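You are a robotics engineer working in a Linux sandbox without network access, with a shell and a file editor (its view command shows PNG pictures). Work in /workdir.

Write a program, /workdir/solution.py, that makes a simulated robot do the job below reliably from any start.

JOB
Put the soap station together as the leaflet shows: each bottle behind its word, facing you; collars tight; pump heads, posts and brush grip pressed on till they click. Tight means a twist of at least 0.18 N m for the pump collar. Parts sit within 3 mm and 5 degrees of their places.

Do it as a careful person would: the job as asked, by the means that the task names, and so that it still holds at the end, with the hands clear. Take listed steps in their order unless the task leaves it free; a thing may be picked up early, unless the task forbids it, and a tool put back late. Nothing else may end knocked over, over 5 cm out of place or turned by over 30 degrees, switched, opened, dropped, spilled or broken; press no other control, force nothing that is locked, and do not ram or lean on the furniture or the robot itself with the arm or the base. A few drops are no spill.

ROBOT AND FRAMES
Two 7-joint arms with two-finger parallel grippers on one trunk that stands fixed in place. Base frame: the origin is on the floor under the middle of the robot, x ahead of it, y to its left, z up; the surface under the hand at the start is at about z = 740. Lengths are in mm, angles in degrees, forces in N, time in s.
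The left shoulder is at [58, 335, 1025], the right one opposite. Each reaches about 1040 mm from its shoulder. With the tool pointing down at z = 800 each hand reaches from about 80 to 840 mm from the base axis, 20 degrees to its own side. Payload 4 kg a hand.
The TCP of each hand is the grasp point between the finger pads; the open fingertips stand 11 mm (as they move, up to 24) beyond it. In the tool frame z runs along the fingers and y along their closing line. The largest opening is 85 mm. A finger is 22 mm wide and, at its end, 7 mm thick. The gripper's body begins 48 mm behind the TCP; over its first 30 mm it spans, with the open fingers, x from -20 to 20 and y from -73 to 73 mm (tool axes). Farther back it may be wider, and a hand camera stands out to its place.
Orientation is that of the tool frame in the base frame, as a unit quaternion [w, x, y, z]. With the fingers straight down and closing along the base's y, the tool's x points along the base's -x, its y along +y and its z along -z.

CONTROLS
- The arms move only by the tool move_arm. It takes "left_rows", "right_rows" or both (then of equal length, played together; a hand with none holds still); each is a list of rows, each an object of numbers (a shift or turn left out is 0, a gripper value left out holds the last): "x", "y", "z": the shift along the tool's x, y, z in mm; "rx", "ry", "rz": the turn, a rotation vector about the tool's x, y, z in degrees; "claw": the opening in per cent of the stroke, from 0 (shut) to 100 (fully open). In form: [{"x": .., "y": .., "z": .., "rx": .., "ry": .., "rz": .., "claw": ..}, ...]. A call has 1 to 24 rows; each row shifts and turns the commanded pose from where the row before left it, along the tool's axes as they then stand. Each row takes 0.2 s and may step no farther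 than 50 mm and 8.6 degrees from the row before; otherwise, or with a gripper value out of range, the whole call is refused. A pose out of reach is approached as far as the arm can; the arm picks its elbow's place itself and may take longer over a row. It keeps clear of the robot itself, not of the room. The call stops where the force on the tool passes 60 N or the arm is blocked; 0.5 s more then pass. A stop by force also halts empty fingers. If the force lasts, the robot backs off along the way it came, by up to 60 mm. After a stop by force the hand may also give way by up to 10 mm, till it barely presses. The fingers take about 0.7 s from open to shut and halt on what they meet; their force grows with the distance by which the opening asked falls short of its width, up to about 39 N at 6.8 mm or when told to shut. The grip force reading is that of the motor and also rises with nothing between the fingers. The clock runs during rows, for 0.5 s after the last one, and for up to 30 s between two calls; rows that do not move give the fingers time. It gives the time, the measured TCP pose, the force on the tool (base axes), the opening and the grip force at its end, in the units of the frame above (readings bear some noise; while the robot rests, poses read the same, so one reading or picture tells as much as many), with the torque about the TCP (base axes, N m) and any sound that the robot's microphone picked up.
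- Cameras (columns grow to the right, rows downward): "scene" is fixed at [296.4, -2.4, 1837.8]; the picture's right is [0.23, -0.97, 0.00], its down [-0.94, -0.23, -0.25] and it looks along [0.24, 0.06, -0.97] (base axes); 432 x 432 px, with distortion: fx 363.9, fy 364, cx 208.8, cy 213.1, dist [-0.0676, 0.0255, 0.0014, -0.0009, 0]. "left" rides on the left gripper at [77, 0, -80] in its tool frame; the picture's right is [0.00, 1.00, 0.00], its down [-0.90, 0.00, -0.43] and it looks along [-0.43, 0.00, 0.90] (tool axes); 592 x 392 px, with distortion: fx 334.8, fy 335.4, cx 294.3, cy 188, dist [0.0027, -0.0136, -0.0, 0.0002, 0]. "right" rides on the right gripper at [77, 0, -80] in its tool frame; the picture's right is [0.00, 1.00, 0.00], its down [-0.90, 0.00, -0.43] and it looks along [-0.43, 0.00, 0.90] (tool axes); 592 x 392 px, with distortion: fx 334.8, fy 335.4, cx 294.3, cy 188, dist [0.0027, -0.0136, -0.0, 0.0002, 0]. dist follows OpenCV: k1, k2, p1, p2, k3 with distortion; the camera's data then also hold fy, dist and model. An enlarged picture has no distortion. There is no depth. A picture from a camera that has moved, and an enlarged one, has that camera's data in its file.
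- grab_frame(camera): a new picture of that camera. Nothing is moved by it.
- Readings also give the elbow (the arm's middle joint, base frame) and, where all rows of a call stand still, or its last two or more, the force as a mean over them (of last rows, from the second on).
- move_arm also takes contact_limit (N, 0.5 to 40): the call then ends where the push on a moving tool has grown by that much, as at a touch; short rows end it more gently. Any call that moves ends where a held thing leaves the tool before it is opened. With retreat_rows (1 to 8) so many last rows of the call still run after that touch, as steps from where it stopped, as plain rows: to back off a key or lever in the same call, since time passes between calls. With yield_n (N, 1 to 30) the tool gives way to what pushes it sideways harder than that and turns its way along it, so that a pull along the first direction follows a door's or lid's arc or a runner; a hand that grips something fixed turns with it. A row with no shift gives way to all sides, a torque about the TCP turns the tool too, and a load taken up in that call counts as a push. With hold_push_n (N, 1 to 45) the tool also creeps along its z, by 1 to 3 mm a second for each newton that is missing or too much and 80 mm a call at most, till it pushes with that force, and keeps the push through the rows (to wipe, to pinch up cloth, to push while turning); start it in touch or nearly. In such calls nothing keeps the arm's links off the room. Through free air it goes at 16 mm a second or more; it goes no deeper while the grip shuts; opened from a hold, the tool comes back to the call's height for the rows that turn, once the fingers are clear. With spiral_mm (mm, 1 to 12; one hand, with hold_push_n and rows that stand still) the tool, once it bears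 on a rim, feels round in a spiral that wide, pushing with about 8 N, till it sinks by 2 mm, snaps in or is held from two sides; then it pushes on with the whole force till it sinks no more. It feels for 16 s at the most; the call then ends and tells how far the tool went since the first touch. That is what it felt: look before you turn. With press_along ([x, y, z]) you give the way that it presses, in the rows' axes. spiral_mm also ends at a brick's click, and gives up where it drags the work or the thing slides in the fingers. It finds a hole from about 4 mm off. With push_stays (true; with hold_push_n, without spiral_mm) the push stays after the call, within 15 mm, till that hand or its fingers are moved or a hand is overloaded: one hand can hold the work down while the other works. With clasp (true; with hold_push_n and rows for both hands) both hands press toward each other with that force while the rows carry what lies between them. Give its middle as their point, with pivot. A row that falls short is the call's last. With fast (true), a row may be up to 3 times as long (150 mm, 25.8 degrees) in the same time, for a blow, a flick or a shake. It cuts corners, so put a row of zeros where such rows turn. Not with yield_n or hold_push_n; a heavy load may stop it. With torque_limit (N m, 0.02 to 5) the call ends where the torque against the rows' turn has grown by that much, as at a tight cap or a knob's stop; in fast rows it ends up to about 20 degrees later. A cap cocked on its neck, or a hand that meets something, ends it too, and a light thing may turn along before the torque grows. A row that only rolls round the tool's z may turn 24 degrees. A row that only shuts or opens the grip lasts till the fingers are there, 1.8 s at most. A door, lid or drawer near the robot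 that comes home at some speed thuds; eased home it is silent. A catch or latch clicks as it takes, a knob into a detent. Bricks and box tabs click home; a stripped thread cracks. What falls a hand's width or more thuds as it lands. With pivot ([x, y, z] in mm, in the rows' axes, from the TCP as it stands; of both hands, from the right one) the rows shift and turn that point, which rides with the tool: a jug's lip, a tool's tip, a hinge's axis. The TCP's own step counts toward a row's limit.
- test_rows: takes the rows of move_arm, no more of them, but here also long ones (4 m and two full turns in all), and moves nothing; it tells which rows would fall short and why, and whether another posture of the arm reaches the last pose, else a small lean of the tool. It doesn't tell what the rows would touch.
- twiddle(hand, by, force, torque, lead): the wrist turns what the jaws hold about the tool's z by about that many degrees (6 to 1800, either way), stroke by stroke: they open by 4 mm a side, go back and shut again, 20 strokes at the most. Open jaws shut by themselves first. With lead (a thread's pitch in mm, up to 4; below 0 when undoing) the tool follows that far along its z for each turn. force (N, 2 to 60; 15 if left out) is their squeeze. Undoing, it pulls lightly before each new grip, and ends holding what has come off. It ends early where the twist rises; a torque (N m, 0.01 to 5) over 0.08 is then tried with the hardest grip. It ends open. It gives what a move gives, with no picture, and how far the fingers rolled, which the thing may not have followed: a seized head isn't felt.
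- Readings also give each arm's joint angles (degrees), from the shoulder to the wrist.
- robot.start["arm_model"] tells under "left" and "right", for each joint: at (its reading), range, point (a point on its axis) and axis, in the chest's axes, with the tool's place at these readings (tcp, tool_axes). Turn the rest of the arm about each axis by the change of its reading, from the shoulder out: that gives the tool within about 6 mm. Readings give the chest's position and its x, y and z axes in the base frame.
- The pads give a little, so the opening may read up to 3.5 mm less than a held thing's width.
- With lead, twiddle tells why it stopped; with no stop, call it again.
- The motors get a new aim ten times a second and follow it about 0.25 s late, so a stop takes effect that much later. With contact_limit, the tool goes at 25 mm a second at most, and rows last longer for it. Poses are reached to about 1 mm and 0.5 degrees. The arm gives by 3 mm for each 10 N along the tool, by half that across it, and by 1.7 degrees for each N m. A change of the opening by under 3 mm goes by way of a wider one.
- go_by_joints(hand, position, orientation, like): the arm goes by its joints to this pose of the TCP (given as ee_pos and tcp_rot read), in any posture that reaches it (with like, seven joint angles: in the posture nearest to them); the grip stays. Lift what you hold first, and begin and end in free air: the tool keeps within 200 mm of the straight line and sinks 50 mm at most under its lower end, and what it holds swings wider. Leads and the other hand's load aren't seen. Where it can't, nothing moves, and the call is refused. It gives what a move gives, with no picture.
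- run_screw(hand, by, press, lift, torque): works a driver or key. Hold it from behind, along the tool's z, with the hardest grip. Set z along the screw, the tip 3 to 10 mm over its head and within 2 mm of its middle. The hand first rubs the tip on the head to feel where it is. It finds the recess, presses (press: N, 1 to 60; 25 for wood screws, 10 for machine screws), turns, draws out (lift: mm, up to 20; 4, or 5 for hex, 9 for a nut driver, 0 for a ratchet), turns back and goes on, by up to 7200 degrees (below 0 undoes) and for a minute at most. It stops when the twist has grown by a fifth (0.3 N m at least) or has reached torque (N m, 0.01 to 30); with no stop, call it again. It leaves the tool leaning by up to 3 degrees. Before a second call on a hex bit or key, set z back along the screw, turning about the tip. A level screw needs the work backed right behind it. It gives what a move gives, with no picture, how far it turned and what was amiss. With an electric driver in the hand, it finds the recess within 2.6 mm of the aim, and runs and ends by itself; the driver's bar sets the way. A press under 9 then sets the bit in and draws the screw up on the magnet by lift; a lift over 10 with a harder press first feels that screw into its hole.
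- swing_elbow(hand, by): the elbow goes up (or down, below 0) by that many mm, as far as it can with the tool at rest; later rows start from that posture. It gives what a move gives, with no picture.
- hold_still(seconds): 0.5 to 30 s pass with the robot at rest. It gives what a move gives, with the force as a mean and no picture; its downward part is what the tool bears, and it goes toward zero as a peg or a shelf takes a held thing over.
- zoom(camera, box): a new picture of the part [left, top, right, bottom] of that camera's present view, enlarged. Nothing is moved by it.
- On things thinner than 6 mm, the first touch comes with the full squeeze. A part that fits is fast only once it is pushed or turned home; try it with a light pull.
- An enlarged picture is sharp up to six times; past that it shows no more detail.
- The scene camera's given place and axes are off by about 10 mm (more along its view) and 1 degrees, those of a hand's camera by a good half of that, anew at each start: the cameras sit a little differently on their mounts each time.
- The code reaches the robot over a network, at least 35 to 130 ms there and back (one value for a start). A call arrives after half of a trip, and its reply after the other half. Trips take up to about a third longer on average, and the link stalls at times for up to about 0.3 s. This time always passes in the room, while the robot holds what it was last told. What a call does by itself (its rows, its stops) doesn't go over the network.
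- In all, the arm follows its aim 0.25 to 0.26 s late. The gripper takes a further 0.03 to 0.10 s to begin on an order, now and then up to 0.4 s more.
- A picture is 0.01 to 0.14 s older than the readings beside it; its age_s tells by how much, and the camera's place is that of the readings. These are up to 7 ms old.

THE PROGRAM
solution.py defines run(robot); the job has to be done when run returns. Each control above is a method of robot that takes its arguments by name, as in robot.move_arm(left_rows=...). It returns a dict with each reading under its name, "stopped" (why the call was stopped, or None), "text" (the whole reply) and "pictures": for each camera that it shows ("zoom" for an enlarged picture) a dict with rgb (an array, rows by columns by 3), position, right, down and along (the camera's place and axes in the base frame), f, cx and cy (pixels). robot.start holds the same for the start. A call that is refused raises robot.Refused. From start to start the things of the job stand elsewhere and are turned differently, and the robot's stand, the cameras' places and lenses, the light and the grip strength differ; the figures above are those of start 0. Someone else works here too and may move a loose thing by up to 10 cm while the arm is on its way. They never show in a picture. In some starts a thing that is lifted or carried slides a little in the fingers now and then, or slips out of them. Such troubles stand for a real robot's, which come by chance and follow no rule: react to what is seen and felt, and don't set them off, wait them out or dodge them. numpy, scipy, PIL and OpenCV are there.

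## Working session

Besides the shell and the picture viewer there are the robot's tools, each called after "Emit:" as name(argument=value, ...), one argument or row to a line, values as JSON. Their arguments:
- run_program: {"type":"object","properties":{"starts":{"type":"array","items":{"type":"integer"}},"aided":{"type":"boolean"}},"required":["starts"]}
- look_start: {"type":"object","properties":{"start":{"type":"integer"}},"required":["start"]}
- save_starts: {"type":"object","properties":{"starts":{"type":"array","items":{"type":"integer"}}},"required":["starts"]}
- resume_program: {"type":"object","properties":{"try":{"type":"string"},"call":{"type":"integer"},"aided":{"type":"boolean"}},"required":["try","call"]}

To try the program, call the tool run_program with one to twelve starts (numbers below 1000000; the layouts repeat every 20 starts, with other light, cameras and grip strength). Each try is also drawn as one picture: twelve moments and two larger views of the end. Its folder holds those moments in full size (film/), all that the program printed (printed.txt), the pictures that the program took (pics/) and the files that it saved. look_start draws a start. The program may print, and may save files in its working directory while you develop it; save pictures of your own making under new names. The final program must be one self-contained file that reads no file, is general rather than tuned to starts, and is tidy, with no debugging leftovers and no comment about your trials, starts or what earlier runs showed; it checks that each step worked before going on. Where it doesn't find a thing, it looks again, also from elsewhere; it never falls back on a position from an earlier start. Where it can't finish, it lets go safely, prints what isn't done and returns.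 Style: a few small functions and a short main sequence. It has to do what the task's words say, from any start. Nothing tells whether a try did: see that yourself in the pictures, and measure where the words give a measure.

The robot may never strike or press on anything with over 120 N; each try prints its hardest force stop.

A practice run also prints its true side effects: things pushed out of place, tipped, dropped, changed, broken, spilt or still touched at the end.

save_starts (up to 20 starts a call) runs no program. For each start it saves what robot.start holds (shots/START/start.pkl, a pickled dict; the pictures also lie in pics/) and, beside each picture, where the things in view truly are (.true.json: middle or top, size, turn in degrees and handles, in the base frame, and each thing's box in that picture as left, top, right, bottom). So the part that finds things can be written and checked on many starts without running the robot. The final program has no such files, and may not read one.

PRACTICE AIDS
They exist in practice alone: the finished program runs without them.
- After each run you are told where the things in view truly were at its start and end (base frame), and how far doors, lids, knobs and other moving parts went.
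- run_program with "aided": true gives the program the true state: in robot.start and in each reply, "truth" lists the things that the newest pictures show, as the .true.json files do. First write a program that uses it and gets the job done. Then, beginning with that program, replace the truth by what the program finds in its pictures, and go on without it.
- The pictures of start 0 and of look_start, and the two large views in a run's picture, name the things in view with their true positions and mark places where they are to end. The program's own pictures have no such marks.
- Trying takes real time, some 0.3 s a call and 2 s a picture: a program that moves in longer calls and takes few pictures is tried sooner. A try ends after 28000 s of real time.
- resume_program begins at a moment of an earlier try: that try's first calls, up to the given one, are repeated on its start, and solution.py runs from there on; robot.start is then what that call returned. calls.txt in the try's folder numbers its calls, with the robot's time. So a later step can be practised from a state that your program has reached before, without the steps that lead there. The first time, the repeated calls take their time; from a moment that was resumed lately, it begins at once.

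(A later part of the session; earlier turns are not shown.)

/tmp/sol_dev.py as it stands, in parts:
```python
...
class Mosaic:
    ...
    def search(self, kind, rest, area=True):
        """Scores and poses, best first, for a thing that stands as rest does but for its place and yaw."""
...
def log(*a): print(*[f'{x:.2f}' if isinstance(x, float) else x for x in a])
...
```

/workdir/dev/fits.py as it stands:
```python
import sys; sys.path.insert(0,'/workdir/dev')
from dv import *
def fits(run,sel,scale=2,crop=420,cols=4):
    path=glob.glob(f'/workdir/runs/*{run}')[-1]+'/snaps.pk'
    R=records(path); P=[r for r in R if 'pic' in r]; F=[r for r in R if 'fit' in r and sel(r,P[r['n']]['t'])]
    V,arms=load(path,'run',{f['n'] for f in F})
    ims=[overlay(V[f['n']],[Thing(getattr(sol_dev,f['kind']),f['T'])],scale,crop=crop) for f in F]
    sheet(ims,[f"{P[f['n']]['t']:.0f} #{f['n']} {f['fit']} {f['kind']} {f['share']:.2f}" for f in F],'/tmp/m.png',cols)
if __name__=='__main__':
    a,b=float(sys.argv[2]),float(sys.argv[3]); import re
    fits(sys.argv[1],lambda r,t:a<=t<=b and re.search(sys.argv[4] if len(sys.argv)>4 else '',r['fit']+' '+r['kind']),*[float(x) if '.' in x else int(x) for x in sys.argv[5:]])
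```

View /tmp/m.png

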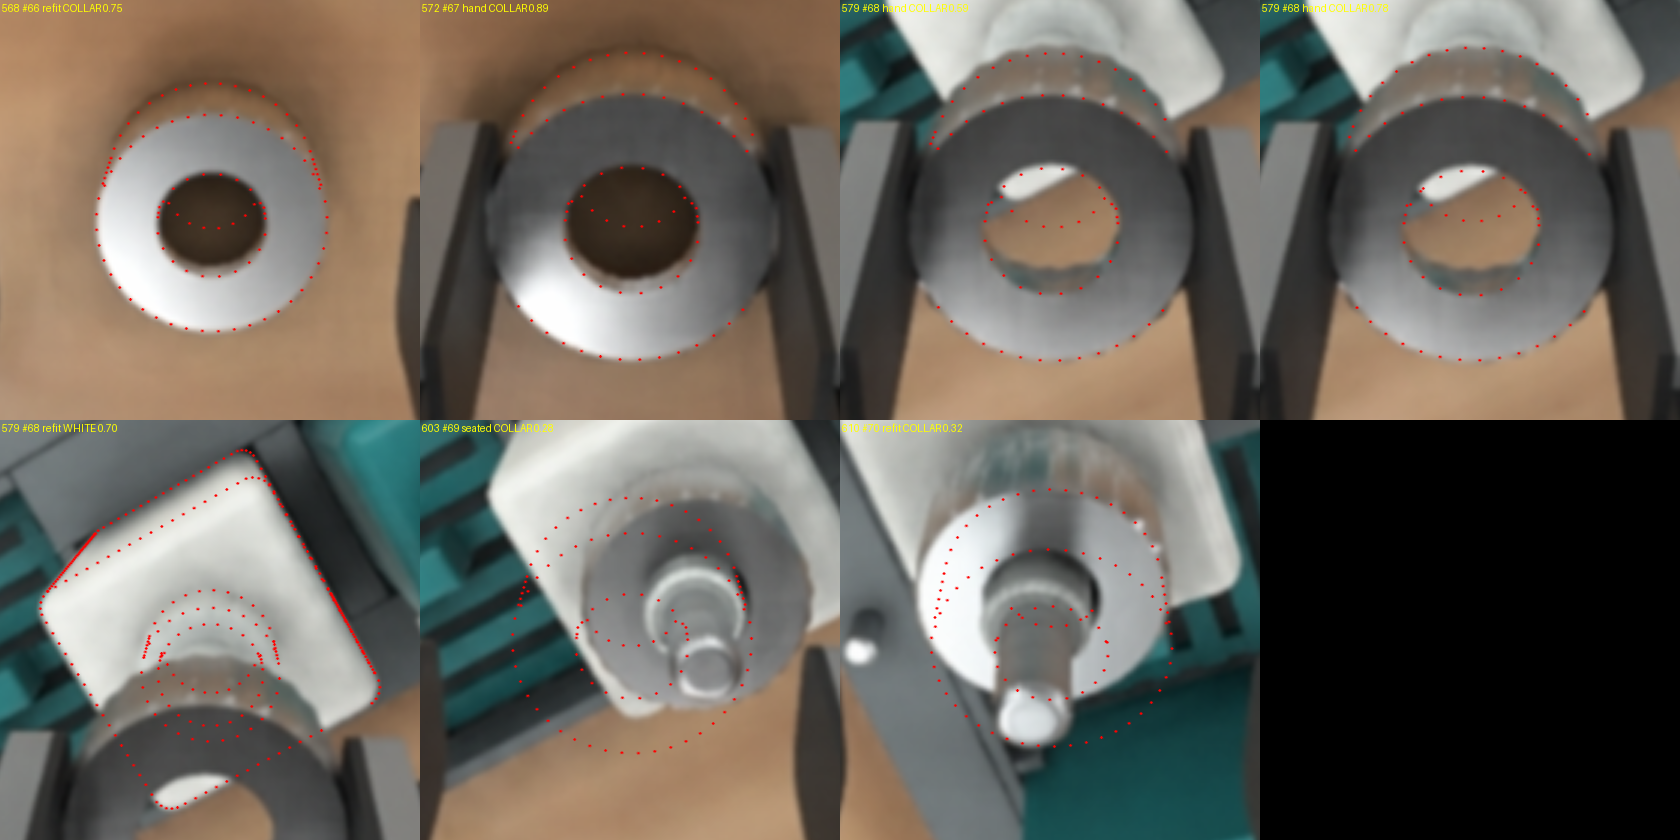

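```bash
cd /workdir && for s in 40 41 43 58; do echo == $s; K='STEP|touch|pressed|off its|heard|twiddle|rolled|twist|LOST' W=200 python dev/lg.py 013_start$s | sed -e 's/F \[[^]]*\]//' -e "s/the [a-z]* tool went since the first touch/WENT/" | awk '{ if ($2=="STEP") printf "\n%s", $0; else {$1=""; printf " |%s", $0} }' | sed -e 's/[lr] \[[^]]*\]//g' | cut -c1-420; echo; done
```

```text
== 40

69 STEP sponge grate | touch 0.34 | off its seat [-0.6 -0.8 0.4 -0.1 0.2 -0.1]
127 STEP sponge divider | touch 0.17 | off its seat [-0.3 -0.5 0.2 -0.7 0. -0.1]
149 STEP brush head | touch 0.12 | off its seat [-0.9 -1.4 0.8 -0.2 0.1 0.2]
180 STEP brush grip |  w 35.50 ['heard: snap', "TOUCH's line, as far along as the tool got"] | touch 1.28 | off its seat [-0.2 0.1 0. 0.3 -0.3 -0. ]
207 STEP HANDS bottle | touch 0.17 | off its seat [0. -0.6 0.7 0. 0.2 0.8]
232 STEP DISHES bottle | touch 0.03 | off its seat [1. -0.5 0.3 -0. 0. -0.4]
256 STEP DISHES insert | touch 0.22 | off its seat [0.5 0.3 0.8 0.2 0.3 0.1]
286 STEP HANDS insert | touch 0.16 | off its seat [0. 1.6 -0.4 0.2 0. 0.3]
313 STEP DISHES collar | touch 11.88 |  w 33.50 ['WENT: [2.1, -0.8, -9.4]', 'it sank and bears again, or is held from two sides; the commanded pose is now the me | pressed [1.9 -0.7 3.1] | off its seat [1.4 0.2 4.2 -0.7 0.8 -0. ] |  w 51.30 ['fingers rolled: 716.0', 'strokes: 7', 'stopped: the twist at the wrist rose to the torque asked for']
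440 STEP HANDS collar | touch 2.73 | pressed [1.4 -0.8 2.2] | off its seat [0.6 0.3 2.2 -0.8 -0.3 0.2] |  w 49.90 ['fingers rolled: 722.0', 'strokes: 6', 'stopped: the twist at the wrist rose to the torque asked for']
550 STEP DISHES pump head | touch 9.86 |  w 23.90 ['WENT: [0.5, -0.2, -6.1]', 'heard: snap', 'it sank and bears again, or is held from two sides; the commanded po | pressed [1.5 -0.9 0.5] | off its seat [-0.2 0.1 0.8 0.8 0.1 -0.4]
584 STEP HANDS pump head | touch 6.88 |  w 24.60 ['WENT: [-0.4, -0.2, -8.8]', 'heard: snap', 'it sank and bears again, or is held from two sides; the commanded po | pressed [1.7 -0.5 -1.9] | off its seat [-0.6 0.6 -1.2 3.2 -0.4 0.3]
626 STEP left post | touch 13.30 |  w 14.70 ['WENT: [-0.4, -0.2, -1.0]', 'heard: snap', 'it sank and bears again, or is held from two sides; the commanded po | pressed [0.2 0.2 -0.4] | off its seat [-0.7 1.6 -0.1 1. 0.3 0.2]
659 STEP right post |  w 14.80 ['heard: snap', "TOUCH's line, as far along as the tool got"] | touch 0.14 | off its seat [0.4 0. 0.4 0.1 -0.1 0.2]
692 STEP cloth rail | touch 0.71 | off its seat [0.9 -0.3 1.5 -0.2 0.2 -0.1]

== 41

117 STEP sponge grate | touch 21.92 |  w 24.00 ['WENT: [-0.9, 2.2, -21.6]', 'it sank and bears again, or is held from two sides; the commanded pose is now the m | pressed [0.1 1. -0.2] | off its seat [0.5 0.5 -1.4 0.9 0.2 0.2]
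150 STEP sponge divider | touch 21.92 |  w 6.00 ['WENT: [6.2, 0.1, -12.5]', 'it sank and bears again, or is held from two sides; the commanded pose is now the measu | pressed [-0.1 0.2 8.6] | off its seat [-0.1 1.3 8.9 4.2 0.2 0.1]
181 STEP brush head | touch 0.04 | off its seat [-2.1 -1. 1. -0.3 -0. 0.1]
211 STEP brush grip |  w 35.60 ['heard: snap', "TOUCH's line, as far along as the tool got"] | touch 1.31 | off its seat [-1.1 0.8 -0.1 0.2 0.2 0. ]
242 STEP HANDS bottle | touch 0.08 | off its seat [-0.3 0. 0.5 0. 0.1 0.3]
273 STEP DISHES bottle | touch -0.33 | off its seat [0.2 1. -0.2 0.3 0.2 -0.8]
299 STEP DISHES insert | touch 0.13 | off its seat [-0.2 -0.5 1. 0.3 0.1 -0.1]
329 STEP HANDS insert | touch -0.25 | off its seat [-1.2 0.8 -0.1 0.2 -0. -0.3]
356 STEP DISHES collar | touch 7.03 |  w 33.10 ['WENT: [-0.3, 1.7, -7.9]', 'it sank and bears again, or is held from two sides; the commanded pose is now the me | pressed [0.2 -0.3 -1.2] | off its seat [0. -0.3 2. -0.6 -0.6 -0. ] |  w 49.80 ['fingers rolled: 716.0', 'strokes: 6', 'stopped: the twist at the wrist rose to the torque asked for']
466 STEP HANDS collar | touch 7.12 |  w 32.60 ['WENT: [-0.7, -0.1, -1.1]'] | pressed [-1.8 1.7 0.7] | off its seat [-0.6 0.3 1.4 0.6 -1. -0. ] |  w 50.60 ['fingers rolled: 726.0', 'strokes: 6', 'stopped: the twist at the wrist rose to the torque asked for']
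584 STEP DISHES pump head | touch 9.41 |  w 23.50 ['WENT: [-0.5, 0.4, -22.6]', 'heard: snap', 'it sank and bears again, or is held from two sides; the commanded | pressed [1.6 0.2 -16.7] | off its seat [0.5 3.6 -16.9 1. -0.2 -3.1]
625 STEP HANDS pump head | touch 6.21 |  w 24.00 ['WENT: [0.1, 0.7, -5.1]', 'heard: snap', 'it sank and bears again, or is held from two sides; the commanded po | pressed [2.5 0.8 0.9] | off its seat [-1.1 1.7 0.1 -0.2 -0.6 -0.3]
660 STEP left post |  w 14.80 ['heard: snap', "TOUCH's line, as far along as the tool got"] | touch 0.09 | off its seat [0.3 0. -0. 0. -0.1 0.4]
690 STEP right post |  w 14.60 ['heard: snap', "TOUCH's line, as far along as the tool got"] | touch 0.64 | off its seat [0.5 0.3 0.8 0. 0.1 -0.1]
718 STEP cloth rail | touch 12.19 |  w 17.80 ['WENT: [0.9, -0.3, -0.5]'] | pressed [1.2 -0.5 -0.6] | off its seat [-0.5 -0.6 1.1 0.1 -0.3 -0.6]

== 43

192 STEP sponge grate | touch -0.04 | off its seat [1. -1.1 -1. 0.7 0.2 0.1]
221 STEP sponge divider | touch 0.02 | off its seat [-0. 0.2 -0.9 -0.1 0. 0.1]
248 STEP brush head | touch 0.44 | off its seat [-0.8 -0.1 1.5 0.1 0.1 0.2]
279 STEP brush grip |  w 35.40 ['heard: snap', "TOUCH's line, as far along as the tool got"] | touch 0.64 | off its seat [-0.6 1.9 -0.8 -0.9 -0.7 0.2]
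304 STEP HANDS bottle | touch 0.08 | off its seat [-0.3 -0.6 0.8 -0.2 0.2 0.2]
329 STEP DISHES bottle | touch -0.05 | off its seat [-0.3 0.2 -0.8 0.2 -0.4 0. ]
352 STEP DISHES insert | touch 0.20 | off its seat [-0.6 0. 1.2 0.1 0.5 0. ]
380 STEP HANDS insert | touch 0.56 | off its seat [0.1 0.6 0.2 0.1 0.4 -0.3]
408 STEP DISHES collar | touch 12.04 |  w 33.50 ['WENT: [-2.7, -6.0, -2.9]'] | pressed [-3.4 -6.2 9.3] | off its seat [-2.1 -4.9 9.3 0.9 -1.6 0.6] |  w 50.60 ['fingers rolled: 840.0', 'strokes: 6'] |  w 49.00 ['fingers rolled: 11.0', 'strokes: 2', 'stopped: the twist at the wrist rose to the torque asked for']
560 STEP HANDS collar | touch 11.68 |  w 33.90 ['WENT: [1.2, 5.5, -1.9]'] | pressed [2.2 9. 10.7] | off its seat [-2.5 8.6 10.6 -0.9 0.1 -0.2] | LOST COLLAR

== 58

66 STEP sponge grate | touch 0.11 | off its seat [-0.9 1.4 -1. 0.8 -0.2 0.4]
123 STEP sponge divider | touch -0.22 | off its seat [0. -0.6 -0.7 -0.2 0.1 0.1]
144 STEP brush head | touch 0.12 | off its seat [0.7 0.5 1.2 -0.3 -0.1 -0.1]
170 STEP brush grip | touch 9.13 |  w 34.70 ['WENT: [0.8, 0.9, -17.7]', 'heard: snap', 'it sank and bears again, or is held from two sides; the commanded po | pressed [1.9 1.5 -9. ] | off its seat [1.3 -1. -8.6 0.5 -0.4 0.3]
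200 STEP HANDS bottle | touch -0.09 | off its seat [0.2 0.2 0.9 0.2 0.3 0.3]
231 STEP DISHES bottle | touch 0.33 | off its seat [-0.8 -1.2 0.4 0. 0.5 0.1]
253 STEP DISHES insert | touch -0.13 | off its seat [0. -1.1 0.9 0.5 0.7 -0.2]
282 STEP HANDS insert | touch -0.07 | off its seat [0.2 0.1 -0.4 0.6 0.1 -0.2]
308 STEP DISHES collar | touch 10.84 |  w 33.90 ['WENT: [1.0, -1.3, -9.0]', 'it sank and bears again, or is held from two sides; the commanded pose is now the meas | pressed [-0.4 -2.8 1.7] | off its seat [-1.6 -2.6 3.6 -1.3 -0.6 0.3] |  w 50.80 ['fingers rolled: 735.0', 'strokes: 7', 'stopped: the twist at the wrist rose to the torque asked for']
419 STEP HANDS collar | touch 8.98 |  w 33.50 ['WENT: [0.3, -2.7, -2.1]'] | pressed [-0. -2.3 0.2] | off its seat [0.7 -1.2 2.3 0.2 -1.6 -3.5] |  w 49.80 ['fingers rolled: 733.0', 'strokes: 7', 'stopped: the twist at the wrist rose to the torque asked for']
541 STEP DISHES pump head | touch 6.88 |  w 23.90 ['WENT: [0.3, 0.0, -8.1]', 'heard: snap', 'it sank and bears again, or is held from two sides; the commanded pose | pressed [1.4 0.7 -2. ] | off its seat [1. -0.1 -1.6 1.4 -0.1 -0.4]
582 STEP HANDS pump head | touch 9.35 |  w 24.00 ['WENT: [-0.2, -0.9, -8.5]', 'heard: snap', 'it sank and bears again, or is held from two sides; the commanded pose | pressed [-0.2 -0.6 -2.6] | off its seat [0.8 0.4 -1.5 0.6 -0.3 -3.5]
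611 STEP left post |  w 15.00 ['heard: snap', "TOUCH's line, as far along as the tool got"] | touch -0.40 | off its seat [0.6 -0.2 0.7 0.2 0.1 0.2]
643 STEP right post |  w 14.80 ['heard: snap', "TOUCH's line, as far along as the tool got"] | touch 0.31 | off its seat [0.3 -0.2 0.1 0.3 0.1 -0.1]
668 STEP cloth rail | touch 12.20 |  w 18.10 ['WENT: [-1.5, 1.0, -0.7]'] | pressed [-1.9 1.2 -0.6] | off its seat [1.4 3.3 1.9 -0.5 -0.3 0.5]
```

```bash
cd /workdir && cat > dev/slides.py <<'E'
import sys,re,glob,numpy as np
# per carry: truth offsets of the in-hand fits
for run in sorted(glob.glob('/workdir/runs/'+sys.argv[1])):
    L=[l for l in open(run+'/log.txt') if 'FIT hand' in l or ' slide ' in l]
    print('==',run[-12:]); i=0
    for k,l in enumerate(L):
        if ' slide ' in l:
            f=lambda s:re.sub(r' +',' ',s.split('|')[1].strip()).replace('true yaw','ty').replace('[ ','[') if '|' in s else '-'
            y=lambda s:re.search(r'yaw (\S+)',s).group(1)
            print(l.split()[0],L[k-3].split()[3],L[k-3].split()[4],f(L[k-3]),y(L[k-3]),'| still',f(L[k-2]),y(L[k-2]),'|',re.sub(r' +',' ',l.split('slide')[1].strip()))
E
python dev/slides.py '013_start4[01]' | cut -c1-200; python dev/slides.py '013_start58' | cut -c1-200
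```

```text
== /013_start40
120 GRATE 0.73 off [-1.4 1.4 -0. ] ty -113.00 tilt 0 66.9 | still off [-1. 0.5 0. ] ty -90.00 tilt 0 89.6 | [ 0.4 0.3 -0.7 -0.2 0.4 -0.1] 0.64 0.63
143 DIVIDER 0.93 off [-0.8 1. -1.6] ty -94.00 tilt 1 85.9 | still off [-1.4 1.6 -1.6] ty -90.00 tilt 0 89.9 | [-0.2 -0. 0.7 0. -0.3 0.1] 0.93 0.93
174 BRUSH 0.66 off [1.2 1.7 -0.1] ty 24.00 tilt 0 -1.5 | still off [1.6 2.1 0.2] ty 35.00 tilt 0 10.1 | [ 0.3 0.1 -0.3 0. 0.2 -0. ] 0.65 0.59
201 GRIP 0.83 off [-0.3 0.1 -1.2] ty 121.00 tilt 0 -5.6 | still off [0.5 1. -0.6] ty 56.00 tilt 0 -70.2 | [-0.4 -0. 0.9 0. -0.3 -0. ] 0.80 0.84
226 WHITE 0.82 off [0.9 0.3 0.4] ty 15.00 tilt 0 14.5 | still off [1.3 0.3 0.3] ty -90.00 tilt 0 -90.0 | [ 0. -0.1 -0.1 -0.2 0. 0.2] 0.81 0.87
250 TEAL 0.85 off [1.3 0.8 -1. ] ty -170.00 tilt 0 -169.9 | still off [0.7 0.2 -1.4] ty -90.00 tilt 0 -90.4 | [-0.6 -0. 0.3 -0. 0.4 -0.1] 0.80 0.83
276 INSERT 0.76 off [0.8 1. -0.9] ty 97.00 tilt 0 4.2 | still off [1.1 0.5 -0.5] ty 63.00 tilt 1 -29.9 | [-0.3 0. 0.4 -0.1 0.3 -0.4] 0.73 0.79
303 INSERT 0.78 off [0. 0.3 -1.1] ty 97.00 tilt 0 -2.3 | still off [0.3 1.4 -0.8] ty 69.00 tilt 1 -30.2 | [-0.5 -0.1 0.4 0.1 0.8 0.5] 0.68 0.74
336 COLLAR 0.84 off [0.1 0.4 0.1] ty -13.00 tilt 0 -0.3 | still off [0.9 0.6 -0. ] ty -43.00 tilt 0 -30.4 | [ 0.6 -0. -1.3 0. 2.4 0. ] 0.70 0.93
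462 COLLAR 0.80 off [1.4 1.3 0.3] ty 167.00 tilt 0 -5.3 | still off [0.8 1.5 0.9] ty 162.00 tilt 0 -10.0 | [ 0.5 -0. -1.3 -0. 2.2 -0. ] 0.70 0.88
574 HEAD 0.90 off [-0.6 2.8 1.4] ty 70.00 tilt 1 78.5 | still off [-1. -1.5 1. ] ty -98.00 tilt 1 -89.8 | [ 0. -0. 0.1 -0. -0.4 0.3] 1.00 0.95
606 HEAD 0.84 off [1. 0.4 0.5] ty -5.00 tilt 0 -4.8 | still off [0. 0.9 0.5] ty -90.00 tilt 0 -90.0 | [ 0.3 -0. -0.6 0. -0.3 0.1] 0.81 0.80
649 POST 0.70 off [-1.1 2.6 0.1] ty 86.00 tilt 1 -3.0 | still off [-2.3 1.1 -0.1] ty 119.00 tilt 0 30.2 | [-0.2 0. 0.1 0. -1.2 0.3] 0.62 0.77
685 POST 0.87 off [-1.8 1.4 -1.2] ty 86.00 tilt 0 1.8 | still off [-1.2 1. -0.8] ty 114.00 tilt 0 30.2 | [-0.6 -0.1 0.8 0. 0.2 0. ] 0.90 0.92
717 RAIL 1.00 off [0.6 0.2 0.8] ty 82.00 tilt 0 82.2 | still off [1.3 0. 0.7] ty 90.00 tilt 0 89.9 | [-0.8 -0. 0. 0. 0.8 0.1] 0.99 0.99
== /013_start41
138 GRATE 0.65 off [-0.9 -0.2 -0.6] ty -154.00 tilt 0 26.3 | still off [-1. -1.1 -0.9] ty -93.00 tilt 0 87.6 | [ 0.1 0.1 -0.2 -0.1 -0.4 -0.1] 0.57 0.61
166 DIVIDER 0.93 off [-0.9 -0.8 -1.2] ty -100.00 tilt 0 80.3 | still off [-0.3 -0.8 -1. ] ty -92.00 tilt 0 87.7 | [-0. 0. 0.5 -0. 0. 0.2] 0.83 0.83
206 BRUSH 0.74 off [0. 2.4 0.2] ty 82.00 tilt 0 0.4 | still off [-0.2 2.8 -0.4] ty 109.00 tilt 1 27.4 | [ 0.2 0.1 -0.2 -0.1 0.1 0.1] 0.68 0.65
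237 GRIP 1.00 off [-1. -1.2 -2. ] ty 51.00 tilt 0 -0.0 | still off [-0.7 -1.7 -2.4] ty 98.00 tilt 0 47.3 | [ 0.5 0. -0.9 -0. 0. -0. ] 0.85 0.79
266 WHITE 0.85 off [-0.1 0.2 -0.2] ty -76.00 tilt 0 -75.9 | still off [-0.6 0.7 0. ] ty -93.00 tilt 0 -92.6 | [ 0.2 0.1 -0.2 0.1 0.1 0.2] 0.82 0.83
293 TEAL 0.82 off [-1.3 -0.4 -1.8] ty 45.00 tilt 1 44.0 | still off [-0.6 1.8 -1.4] ty -92.00 tilt 1 -93.4 | [ 0.6 0.2 -0.9 0. 0.3 -0.2] 0.81 0.83
320 INSERT 0.66 off [-0.3 1.2 -1.3] ty 90.00 tilt 0 -5.5 | still off [-0.4 1.7 -1.3] ty 48.00 tilt 1 -52.9 | [-1. 0.1 0.3 -0.3 0.3 -0.9] 0.67 0.82
348 INSERT 0.78 off [-0.7 0.3 -1.1] ty 90.00 tilt 0 -5.3 | still off [-0.6 1.4 -1.3] ty 71.00 tilt 0 -32.9 | [-0.6 0.1 0.4 0.1 0.1 0.5] 0.70 0.72
378 COLLAR 0.85 off [0.7 0.7 1.6] ty 149.00 tilt 0 -1.6 | still off [-0.1 0.4 2.2] ty 118.00 tilt 0 -32.5 | [ 0.1 0.1 -0.2 -0. 0.4 0. ] 0.91 0.89
486 COLLAR 0.87 off [-0.1 -1. 0.2] ty -130.00 tilt 0 0.1 | still off [-0.4 -0.7 -0. ] ty -163.00 tilt 0 -33.0 | [ 0.3 -0. -0.8 0. 2.6 -0. ] 0.61 0.85
606 HEAD 0.76 off [-0.4 0.3 0.8] ty 10.00 tilt 0 10.1 | still off [-0.1 -0.7 1.3] ty -92.00 tilt 0 -92.2 | [ 0.3 -0. 0.1 0. -1.2 0. ] 0.79 0.85
644 HEAD 0.43 off [-1.2 0.6 1.2] ty 123.00 tilt 0 132.6 | still off [-0.5 -2.4 1.3] ty -99.00 tilt 3 -92.6 | [-1.5 0.2 1.3 -0. 1.2 0.6] 0.57 0.49
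684 POST 0.73 off [-1. -1.7 -1.9] ty 80.00 tilt 0 3.6 | still off [-1.1 -1. -2.1] ty 103.00 tilt 0 26.3 | [ 0.2 -0. -0.3 -0.1 -0.1 -0.4] 0.91 0.88
711 POST 0.60 off [-1.6 -0.8 -2.7] ty 81.00 tilt 0 -0.2 | still off [-1. -1.2 -2.6] ty 107.00 tilt 1 26.4 | [ 0.2 0. 0. -0. -0.2 -0.1] 0.88 0.89
743 RAIL 0.93 off [-0.4 0.6 1. ] ty 161.00 tilt 0 160.6 | still off [-0.7 0.9 1.2] ty 87.00 tilt 0 86.9 | [-0.1 0.1 0.4 0. 0.6 0. ] 0.87 0.90
== /013_start58
117 GRATE 0.60 off [-0.6 -0.2 -1.3] ty 36.00 tilt 0 36.1 | still off [-1.4 -0.9 -1.6] ty 89.00 tilt 0 88.8 | [ 0.4 0.3 -0.8 -0.2 0. -0.3] 0.57 0.57
139 DIVIDER 0.70 off [-0.3 -0.7 -2. ] ty -125.00 tilt 0 55.4 | still off [-0.4 -1.1 -2.2] ty -91.00 tilt 0 88.5 | [-0.3 0.3 0.2 -0. 0.4 0.5] 0.53 0.65
165 BRUSH 0.79 off [-0.9 -2.7 -1.9] ty -168.00 tilt 0 -2.0 | still off [0.5 -3.2 -2. ] ty -137.00 tilt 0 28.5 | [ 2.2 -0.1 -4.3 -0. 2.4 0. ] 0.53 0.67
191 GRIP 0.72 off [-0.6 -1. -1.8] ty -171.00 tilt 0 -0.6 | still off [0.1 -1.3 -1.3] ty -121.00 tilt 0 48.7 | [-1.9 0. 1.5 0. 1.4 0. ] 0.61 0.61
226 WHITE 0.73 off [-0.8 0.6 0.7] ty 86.00 tilt 0 86.0 | still off [-2.3 0.6 0.4] ty -91.00 tilt 0 -90.6 | [-0.1 0.4 0.4 0. 0.4 0.2] 0.81 0.80
247 TEAL 0.70 off [-1.3 -0.2 -0.3] ty -90.00 tilt 0 -91.3 | still off [-0.9 -0.1 0.1] ty -91.00 tilt 0 -92.1 | [-1. 0.6 1.4 -0.2 0.2 0.1] 0.71 0.69
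274 INSERT 0.54 off [-0.7 -0.1 -0. ] ty 97.00 tilt 0 0.3 | still off [-0.9 0.1 -0.2] ty 45.00 tilt 0 -51.5 | [-0.4 0.1 0.2 -0.3 0.1 0. ] 0.52 0.57
300 INSERT 0.60 off [-1.5 0.8 -0.5] ty 97.00 tilt 0 0.2 | still off [-1.2 0.7 -0.4] ty 65.00 tilt 1 -31.6 | [-0.5 0.2 0.1 -0.1 0.5 -0. ] 0.47 0.56
327 COLLAR 0.66 off [-2.1 0.3 1.7] ty 52.00 tilt 1 -2.8 | still off [-2.6 0. 1.9] ty 62.00 tilt 1 7.7 | [ 1. 0.2 -1. -0. 1.2 0.2] 0.54 0.75
436 COLLAR 0.66 off [-0.1 -0.6 1.4] ty 109.00 tilt 0 1.8 | still off [-0.1 -0.6 1. ] ty 95.00 tilt 0 -11.7 | [ 1.3 0.3 -1.6 -0. 0.9 0.1] 0.46 0.69
565 HEAD 0.85 off [-0.3 -1.1 -0.4] ty 20.00 tilt 0 14.8 | still off [0.3 -0. 0.5] ty -87.00 tilt 0 -91.9 | [-0.6 0.1 1. -0. -0.4 -0.2] 0.80 0.86
601 HEAD 0.60 off [-1.1 -0.1 -1.7] ty 101.00 tilt 0 103.5 | still off [1.7 -1.9 -1.6] ty -95.00 tilt 0 -92.9 | [-0.1 0.3 -0. -0.1 -0.5 2.2] 0.61 0.75
636 POST 0.74 off [-1.4 -1.5 -0.9] ty 55.00 tilt 0 -3.6 | still off [-0.3 -1.3 -1.3] ty 87.00 tilt 0 28.4 | [ 0.8 0. -0.7 -0.1 1.1 -0.3] 0.80 0.94
662 POST 0.72 off [-1.7 -2. -0.3] ty 55.00 tilt 0 3.2 | still off [-0.7 -2.8 -0.2] ty 80.00 tilt 0 28.3 | [-0.1 0. 0.8 -0.1 2. -0. ] 0.70 0.79
690 RAIL 0.78 off [-0.8 -1.1 -1.4] ty 122.00 tilt 0 122.0 | still off [-2. -0.2 -1.1] ty 89.00 tilt 0 88.5 | [ 0.1 0.4 -1.2 -0.2 1. -0. ] 0.76 0.83
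```

```bash
cd /workdir && python dev/fits.py 013_start40 550 626 "HEAD" 2 420 5 && cp /tmp/m.png /tmp/m1.png && python dev/fits.py 013_start58 541 611 "HEAD" 2 420 5 && python -c "
from PIL import Image
a,b=Image.open('/tmp/m1.png'),Image.open('/tmp/m.png'); im=Image.new('RGB',(a.width,a.height+b.height)); im.paste(a,(0,0)); im.paste(b,(0,a.height)); im.resize((im.width*3//4,im.height*3//4),Image.LANCZOS).save('/tmp/m.png')"
```

```text
(no output)
```

View /tmp/m.png

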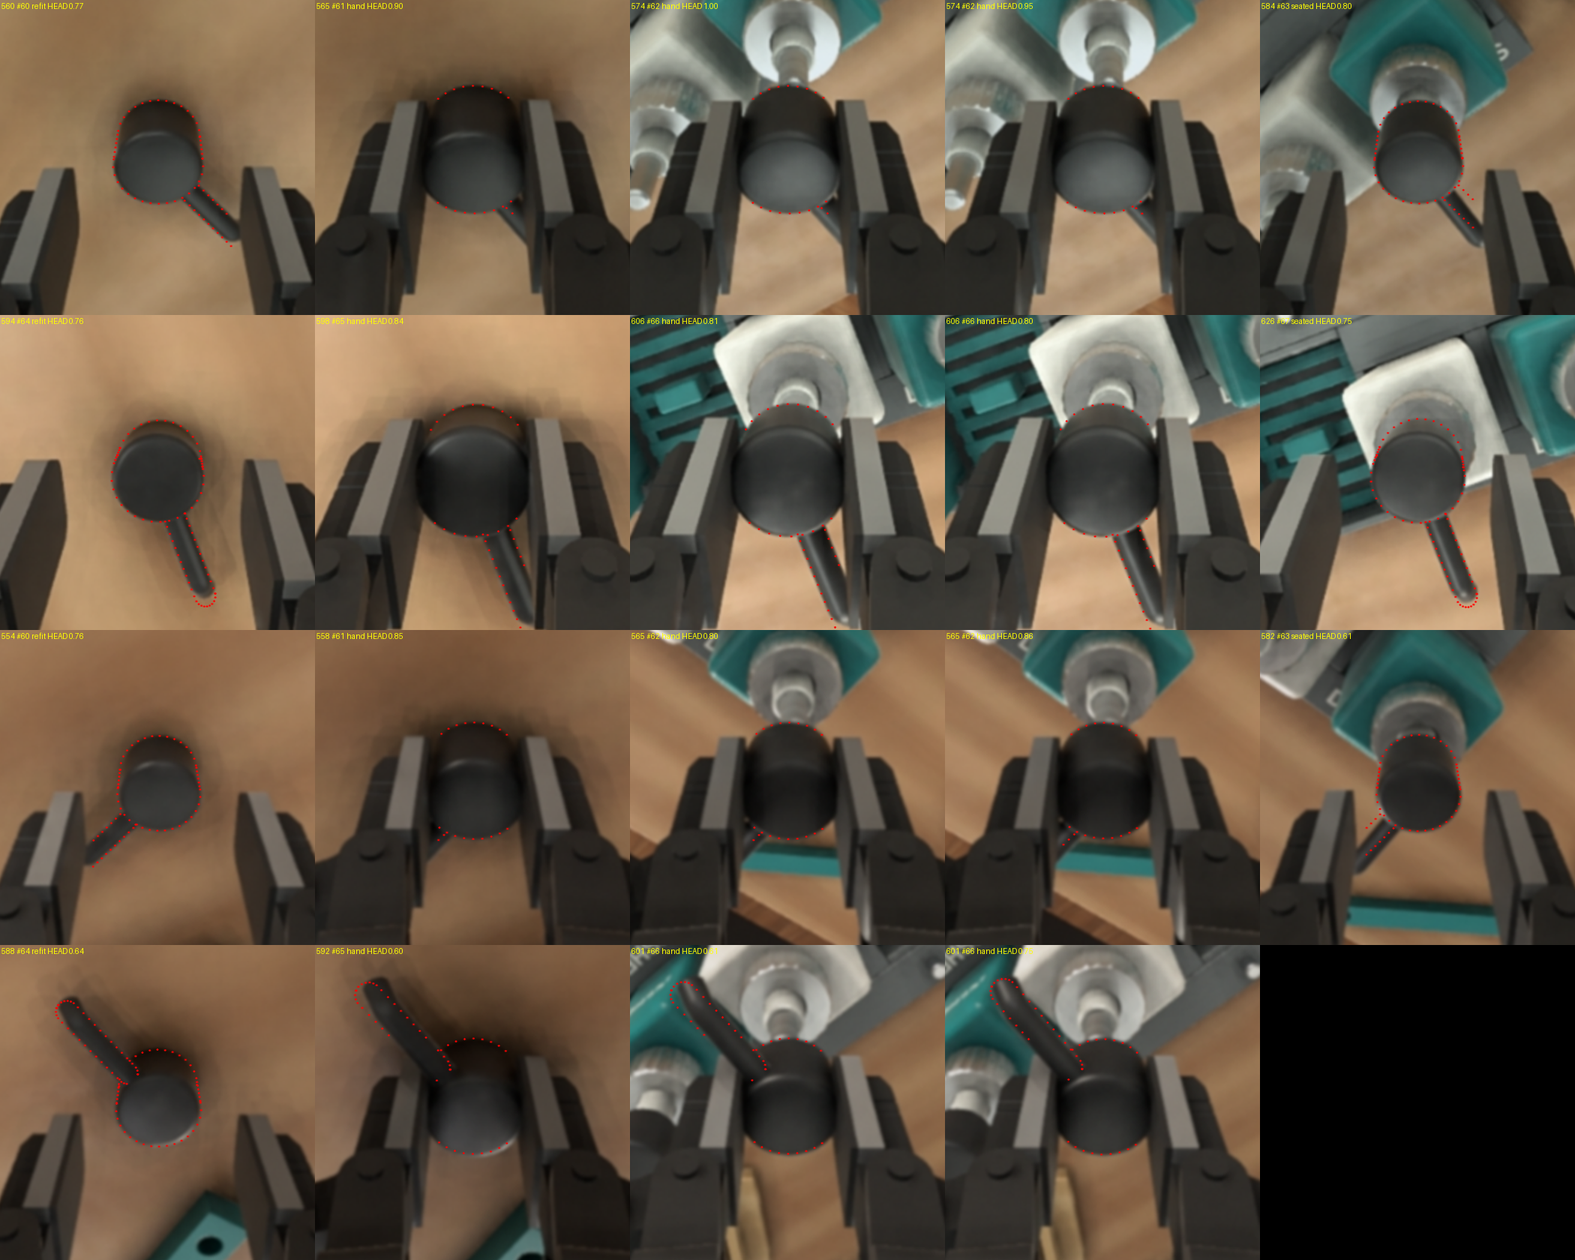

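```bash
cd /workdir && ls runs/008_start0; grep -n -B14 -A3 "snap" runs/008_start0/log.txt runs/008_start0/printed.txt 2>/dev/null | cut -c1-210 | head -60; V=1 python dev/lg.py 013_start40 574 584 | cut -c1-200;  V=1 python dev/lg.py 013_start41 606 625 | cut -c1-200
```

```text
calls.txt
film
film.png
log.txt
pics
printed.txt
snaps.pkl
solution.py
runs/008_start0/log.txt-103-222 touch [610.1 -22.3 879.4] F [0.9 0.3 0. ] T [-0.01, -0.01, 0.01] w 34.2 38.6 ["stopped in row 9 (left hand): the force on the tool changed by as much as was asked; the commanded 
runs/008_start0/log.txt-104-290 twiddle [610.5 -22.9 875. ] F [-0.6  0.3 -0.4] T [-0.01, -0.02, 0.01] w 51.5 0.2 ['fingers rolled: 731.0', 'strokes: 6', 'stopped: the twist at the wrist rose to the torque asked
runs/008_start0/log.txt-105-291 open [610.5 -22.8 875.1] F [-1.3  0.3  0.5] T [0.01, 0.0, 0.0] w 49.9 0.1 
runs/008_start0/log.txt-106-   truth [('soap station base', [623.0, 30.0, 764.0], -90.0, 0), ('white soap bottle', [610.0, -22.0, 807.0], -90.0, 0), ('pump insert', [610.0, -23.0, 836.0], 97.0, 0), ('teal soap 
runs/008_start0/log.txt-107-   settle [0.7 1.2 0.9] [ 0.1 -0.1 -0.7]
runs/008_start0/log.txt-108-301 head at [425.9 361.1 766.3] F [-0.7  0.1  0.5] T [0.02, 0.03, 0.02] w 41.1 0.1 
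runs/008_start0/log.txt-109-302 shut [426.  361.1 766.3] F [0.3 0.2 0.6] T [0.02, -0.03, 0.0] w 24.6 39.1 
runs/008_start0/log.txt-110-305 lifted [424.6 361.2 960.8] F [ 0.7 -0.3 -0.6] T [0.0, 0.02, -0.01] w 24.6 38.7 
runs/008_start0/log.txt-111-   settle [1.3 0.5 0.5] [-0.2  0.4 -0.1]
runs/008_start0/log.txt-112-   settle [-0.2  0.4 -0.1] [-0.1  0.4 -0.4]
runs/008_start0/log.txt-113-   settle [-0.1  0.4 -0.4] [ 0.1 -0.7 -0.1]
runs/008_start0/log.txt-114-313 above [609.4 -22.4 930.6] F [0.3 0.2 0.8] T [-0.02, -0.03, 0.01] w 24.6 39.1 
runs/008_start0/log.txt-115-  expect [609.5 -23.1 909.5]
runs/008_start0/log.txt-116-314 touch [609.  -22.6 920.5] F [-0.9 -0.7 -0.2] T [-0.02, -0.03, 0.02] w 24.6 38.6 ["stopped in row 3 (left hand): the force on the tool changed by as much as was asked; the command
runs/008_start0/log.txt:117:318 spiral [608.5 -23.  910.1] F [-1.  -0.2  1.4] T [-0.02, 0.01, -0.01] w 24.6 38.6 ['the left tool went since the first touch: [-0.2, -0.1, -6.2]', 'heard: snap', 'stopped in row 2
runs/008_start0/log.txt-118-320 open [609.3 -23.  910.7] F [ 0.9 -0.1  0.1] T [-0.05, 0.0, -0.05] w 39.7 0.0 
runs/008_start0/log.txt-119-   truth [('soap station base', [623.0, 30.0, 764.0], -90.0, 0), ('white soap bottle', [611.0, -22.0, 807.0], -90.0, 0), ('pump insert', [611.0, -22.0, 836.0], 97.0, 0), ('teal soap 
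runs/008_start0/log.txt-120-335 post at [ 591.9 -247.   839.6] F [0.4 0.6 0.1] T [0.02, 0.0, 0.01] w 30.9 0.1 
runs/008_start0/log.txt-121-336 shut [ 591.9 -247.2  839.7] F [ 0.4 -0.9  0.2] T [-0.04, 0.01, -0.03] w 14.8 38.4 
runs/008_start0/log.txt-122-338 lifted [ 591.  -246.9  999. ] F [ 0.3  0.7 -0.7] T [-0.02, -0.02, 0.01] w 14.8 38.3 
runs/008_start0/log.txt-123-   settle [ 1.1 -0.5  0.9] [-1.   0.3 -0.6]
runs/008_start0/log.txt-124-   settle [-1.   0.3 -0.6] [ 0.5  0.2 -0.1]
runs/008_start0/log.txt-125-   settle [ 0.5  0.2 -0.1] [-0.1 -0.4  0.5]
runs/008_start0/log.txt-126-346 above [669.1  27.5 881.9] F [-0.5 -0.6  0. ] T [0.0, 0.03, 0.0] w 14.8 37.9 
runs/008_start0/log.txt-127-  expect [669.   27.1 862.5]
runs/008_start0/log.txt:128:348 touch [669.2  27.8 862. ] F [ 0.2  1.7 -0.1] T [0.02, 0.0, 0.01] w 14.8 39.1 ['heard: snap', "stopped in row 4 (right hand): the force on the tool changed by as much as was asked
runs/008_start0/log.txt-129-351 push [669.1  28.  861.8] F [-7.8 -3.2 25.2] T [-0.25, 0.16, -0.04] w 14.8 38.8 
runs/008_start0/log.txt-130-353 open [669.6  28.4 861.7] F [ 0.3  0.8 -0.2] T [-0.04, 0.02, -0.01] w 30.5 0.0 
runs/008_start0/log.txt-131-355 SHORT [671.6  27.6 978. ] F [-0.2 -0.5  0.2] T [0.0, 0.02, 0.02] w 30.5 0.0 
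runs/008_start0/log.txt-132-   truth [('soap station base', [623.0, 30.0, 764.0], -90.0, 0), ('white soap bottle', [611.0, -21.0, 807.0], -91.0, 0), ('pump insert', [610.0, -22.0, 836.0], 96.0, 0), ('teal soap 
runs/008_start0/log.txt-133-   settle [-0.1  0.4  0.8] [-0.1  0.5 -0.5]
runs/008_start0/log.txt-134-   settle [-0.1  0.5 -0.5] [ 0.1 -0.9 -0.3]
runs/008_start0/log.txt-135-   settle [ 0.1 -0.9 -0.3] [-0.3  0.3  0.6]
runs/008_start0/log.txt-136-364 post at [ 584.7 -300.7  839. ] F [ 0.1  0.3 -0.2] T [0.0, -0.04, -0.01] w 30.5 0.1 
runs/008_start0/log.txt-137-366 shut [ 584.6 -300.9  839.7] F [ 0.2 -0.1  0.6] T [0.0, -0.01, -0.01] w 15.0 39.1 
runs/008_start0/log.txt-138-369 lifted [ 585.1 -300.   999.9] F [-0.6  0.   0. ] T [0.0, -0.03, -0.01] w 15.0 38.3 
runs/008_start0/log.txt-139-375 above [666.7 167.1 881.7] F [-0.7 -0.1  0.2] T [0.01, 0.01, -0.01] w 15.0 38.3 
runs/008_start0/log.txt-140-  expect [666.5 167.1 861.3]
runs/008_start0/log.txt:141:377 touch [665.9 168.3 861. ] F [ 0.6  0.5 -0.5] T [-0.05, -0.07, 0.03] w 15.0 38.9 ['heard: snap', "stopped in row 4 (right hand): the force on the tool changed by as much as was as
runs/008_start0/log.txt-142-380 push [666.1 168.4 860.7] F [-10.6  -5.9  24.8] T [-0.3, 0.01, -0.08] w 15.0 38.9 
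runs/008_start0/log.txt-143-382 open [666.1 168.2 860. ] F [-0.4 -0.5 -0.7] T [0.01, 0.0, 0.0] w 30.7 0.1 
runs/008_start0/log.txt-144-383 SHORT [668.5 169.2 977.1] F [-0.3  0.   0.8] T [-0.01, -0.01, -0.03] w 30.7 0.3 
574 r [609.8 -86.4 937.1] F [0.3 0.1 0.6] w 23.90 j [28 45 10 59 -7 76 -60]
574 move [610. -86.9 936.5] err [-0.4 -0.3 -0.6 -0.1 0. -0.2]
574 picture 62
574 FIT hand HEAD 1.00 [595. -86.5 921. ] yaw -89.8 tilt 0.3 | off [-1. -1.5 1. ] true yaw -98.00 tilt 1
574 in hand against the model [-0.5 0.1 -0.9 -0. -0.3 -0.1]
574 FIT hand HEAD 0.95 [595. -86.4 921. ] yaw -90.1 tilt 0.6 | off [-1. -1.4 1. ] true yaw -98.00 tilt 1
574 in hand against the model [-0.4 0.1 -0.8 -0. -0.7 0.3]
574 slide [0. -0. 0.1 -0. -0.4 0.3] 1.00 0.95
574 FIT refit TEAL 0.78 [608.1 -86.2 807. ] yaw -90.3 tilt 0.0 | off [-0.9 0.8 0. ] true yaw -90.00 tilt 0
575 r [607.5 -86.4 930.4] F [0.1 0.7 -0.3] w 23.90 j [28 45 10 61 -7 75 -60]
575 move [607.6 -85.7 930.5] err [0.3 0.6 0. -0.1 0. -0.2]
577 r [608.1 -86.2 920.3] F [0.8 0.2 1.2] w 23.90 j [28 45 10 62 -7 74 -60] ["TOUCH's line, as far along as the tool got"]
577 move [607.6 -85.7 907.5] err [0.7 0. -12.9 -0.1 0.1 -0.2]
577 touch 9.86
581 r [608.1 -86.6 910.8] F [0.3 -0.8 1.5] w 23.90 j [28 46 10 63 -7 71 -60] ['the right tool went since the first touch: [0.5, -0.2, -6.1]', 'heard: snap', 'it sank and bears again, or is h
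582 r [608.9 -86.6 910.9] F [-1.3 0. 0.8] w 23.90 j [28 46 10 63 -7 72 -60]
582 pressed [1.5 -0.9 0.5]
582 r [608.8 -86.6 910.8] F [0.2 -0.5 -0.6] w 34.80 j [28 46 10 63 -7 72 -60]
584 r [608.9 -85.9 938.9] F [-0.5 -0.1 0. ] w 34.80 j [28 44 10 60 -7 76 -60]
584 move [608.9 -86.6 939.4] err [-0.5 -0.5 0.5 -0. 0. 0. ]
584 picture 63
584 FIT seated HEAD 0.80 [593.5 -85.9 894.1] yaw -90.5 tilt 0.8 | off [-1.5 -0.9 0.1] true yaw -98.00 tilt 1
584 off its seat [-0.2 0.1 0.8 0.8 0.1 -0.4]
584 STEP HANDS pump head
606 r [535.4 -106.1 934.7] F [0.5 -0.8 0.6] w 24.40 j [24 35 -1 79 0 66 -8]
606 move [535.8 -105.6 935.8] err [-0.5 0.3 1.1 0.1 -0.2 -0.1]
606 picture 66
606 FIT hand HEAD 0.79 [521.9 -105.7 919.3] yaw -92.2 tilt 0.7 | off [-0.1 -0.7 1.3] true yaw -92.00 tilt 0
606 in hand against the model [0.8 0.1 -1.2 -0. -0.5 -0.3]
606 FIT hand HEAD 0.85 [521.9 -105.7 919.5] yaw -92.2 tilt 1.9 | off [-0.1 -0.7 1.5] true yaw -92.00 tilt 0
606 in hand against the model [1.2 0.1 -1. -0. -1.7 -0.3]
606 slide [0.3 -0. 0.1 0. -1.2 0. ] 0.79 0.85
606 FIT refit TEAL 0.90 [535.3 -106.6 807. ] yaw -92.4 tilt 0.0 | off [-0.7 -0.6 0. ] true yaw -92.00 tilt 0
608 r [535.1 -107.5 928.1] F [-0.4 0.1 -0.1] w 24.40 j [24 35 -1 80 0 66 -8]
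608 move [534.9 -106.7 929.8] err [-0.1 0.8 1.7 0.1 -0.3 -0.1]
609 r [535.8 -106.9 919.2] F [0.3 0.6 -0.8] w 24.40 j [24 35 -1 81 1 63 -8] ["TOUCH's line, as far along as the tool got"]
609 move [534.9 -106.7 906.8] err [0.7 0.4 -12.4 0.1 0.4 -0.1]
609 touch 9.41
622 r [536.2 -106.5 893.1] F [0.8 -0.1 0.4] w 23.50 j [25 37 -1 84 1 59 -9] ['the right tool went since the first touch: [-0.5, 0.4, -22.6]', 'heard: snap', 'it sank and bears again, or is h
623 r [536.2 -106.5 893.1] F [-0.4 -0.6 0.2] w 23.50 j [25 37 -1 84 1 59 -9]
623 pressed [1.6 0.2 -16.7]
624 r [536.2 -106.5 893.1] F [0.7 0.6 -0.8] w 35.70 j [25 37 -1 84 1 59 -9]
625 r [537.5 -106.5 922.2] F [0.7 0.3 -1. ] w 35.70 j [25 35 -1 81 1 63 -9]
625 move [536.2 -106.5 921.6] err [1.3 0.4 -0.6 -0. -0. 0. ]
625 picture 67
625 FIT seated HEAD 0.38 [524.2 -105.7 876.4] yaw -95.7 tilt 1.0 | off [2.2 0.3 -17.6] true yaw -89.00 tilt 1
625 off its seat [0.5 3.6 -16.9 1. -0.2 -3.1]
625 STEP HANDS pump head
625 test right 10 every row is in reach
625 PLAN HEAD right 0.50 tilt -0.00 winds 225.66 74.16 cramp 0.06 0.13
```

```bash
cd /workdir && awk '$0 ~ / 57[0-9]\.| 58[0-4]\./' runs/013_start40/calls.txt | cut -c1-120 | head -20; head -3 runs/013_start40/calls.txt | cut -c1-200
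```

```text
265 572.5 s move_arm
266 573.5 s move_arm
267 573.6 s grab_frame
268 575.1 s move_arm
269 576.6 s move_arm
270 580.6 s move_arm
271 581.5 s move_arm
272 582.5 s move_arm
273 583.7 s move_arm
274 583.8 s grab_frame
1 2.2 s go_by_joints
2 2.3 s grab_frame
3 3.7 s go_by_joints
```

```bash
cd /workdir && cat > solution.py <<'E'
import numpy as np
from scipy.spatial.transform import Rotation
np.set_printoptions(precision=2, suppress=True)
def run(robot):
    r=robot.start; s='right'
    w,x,y,z=r[s+'_tcp_rot']; R=Rotation.from_quat([x,y,z,w]).as_matrix(); down=-R[2]
    def go(rows,tag,**k):
        r=robot.move_arm(right_rows=rows,**k)
        print(tag,r[s+'_ee_pos'],r[s+'_force'],r[s+'_ft_torque'],r[s+'_grip_width'],[l[:60] for l in r['text'].split('\n') if l.startswith(('heard','stopped'))])
        return r
    def d(mm): return dict(zip('xyz',(down*mm).tolist()))
    go([d(3),d(3),{},{}],'d6')
    for i in range(24):
        r=go([d(1),{},{},{}],f'd{7+i}')
        if r[s+'_force'][2]>30: break
    go([d(-r[s+'_force'][2]*0.4),{},{},{}],'ease')
    for i in range(4):
        rv=(down*4).tolist()
        go([dict(zip(('rx','ry','rz'),rv)),{},{}],'turn')
        p=robot.grab_frame(camera='right')
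        print([(t['name'],t['centre'],t['yaw'],t['tilt']) for t in p.get('truth',[]) if t['name'] in('pump head','teal soap bottle')])
    go([{'claw':50}],'open')
    p=robot.grab_frame(camera='right')
    print([(t['name'],t['centre'],t['yaw'],t['tilt']) for t in p.get('truth',[]) if t['name'] in('pump head','teal soap bottle')])
E
```

```text
(no output)
```

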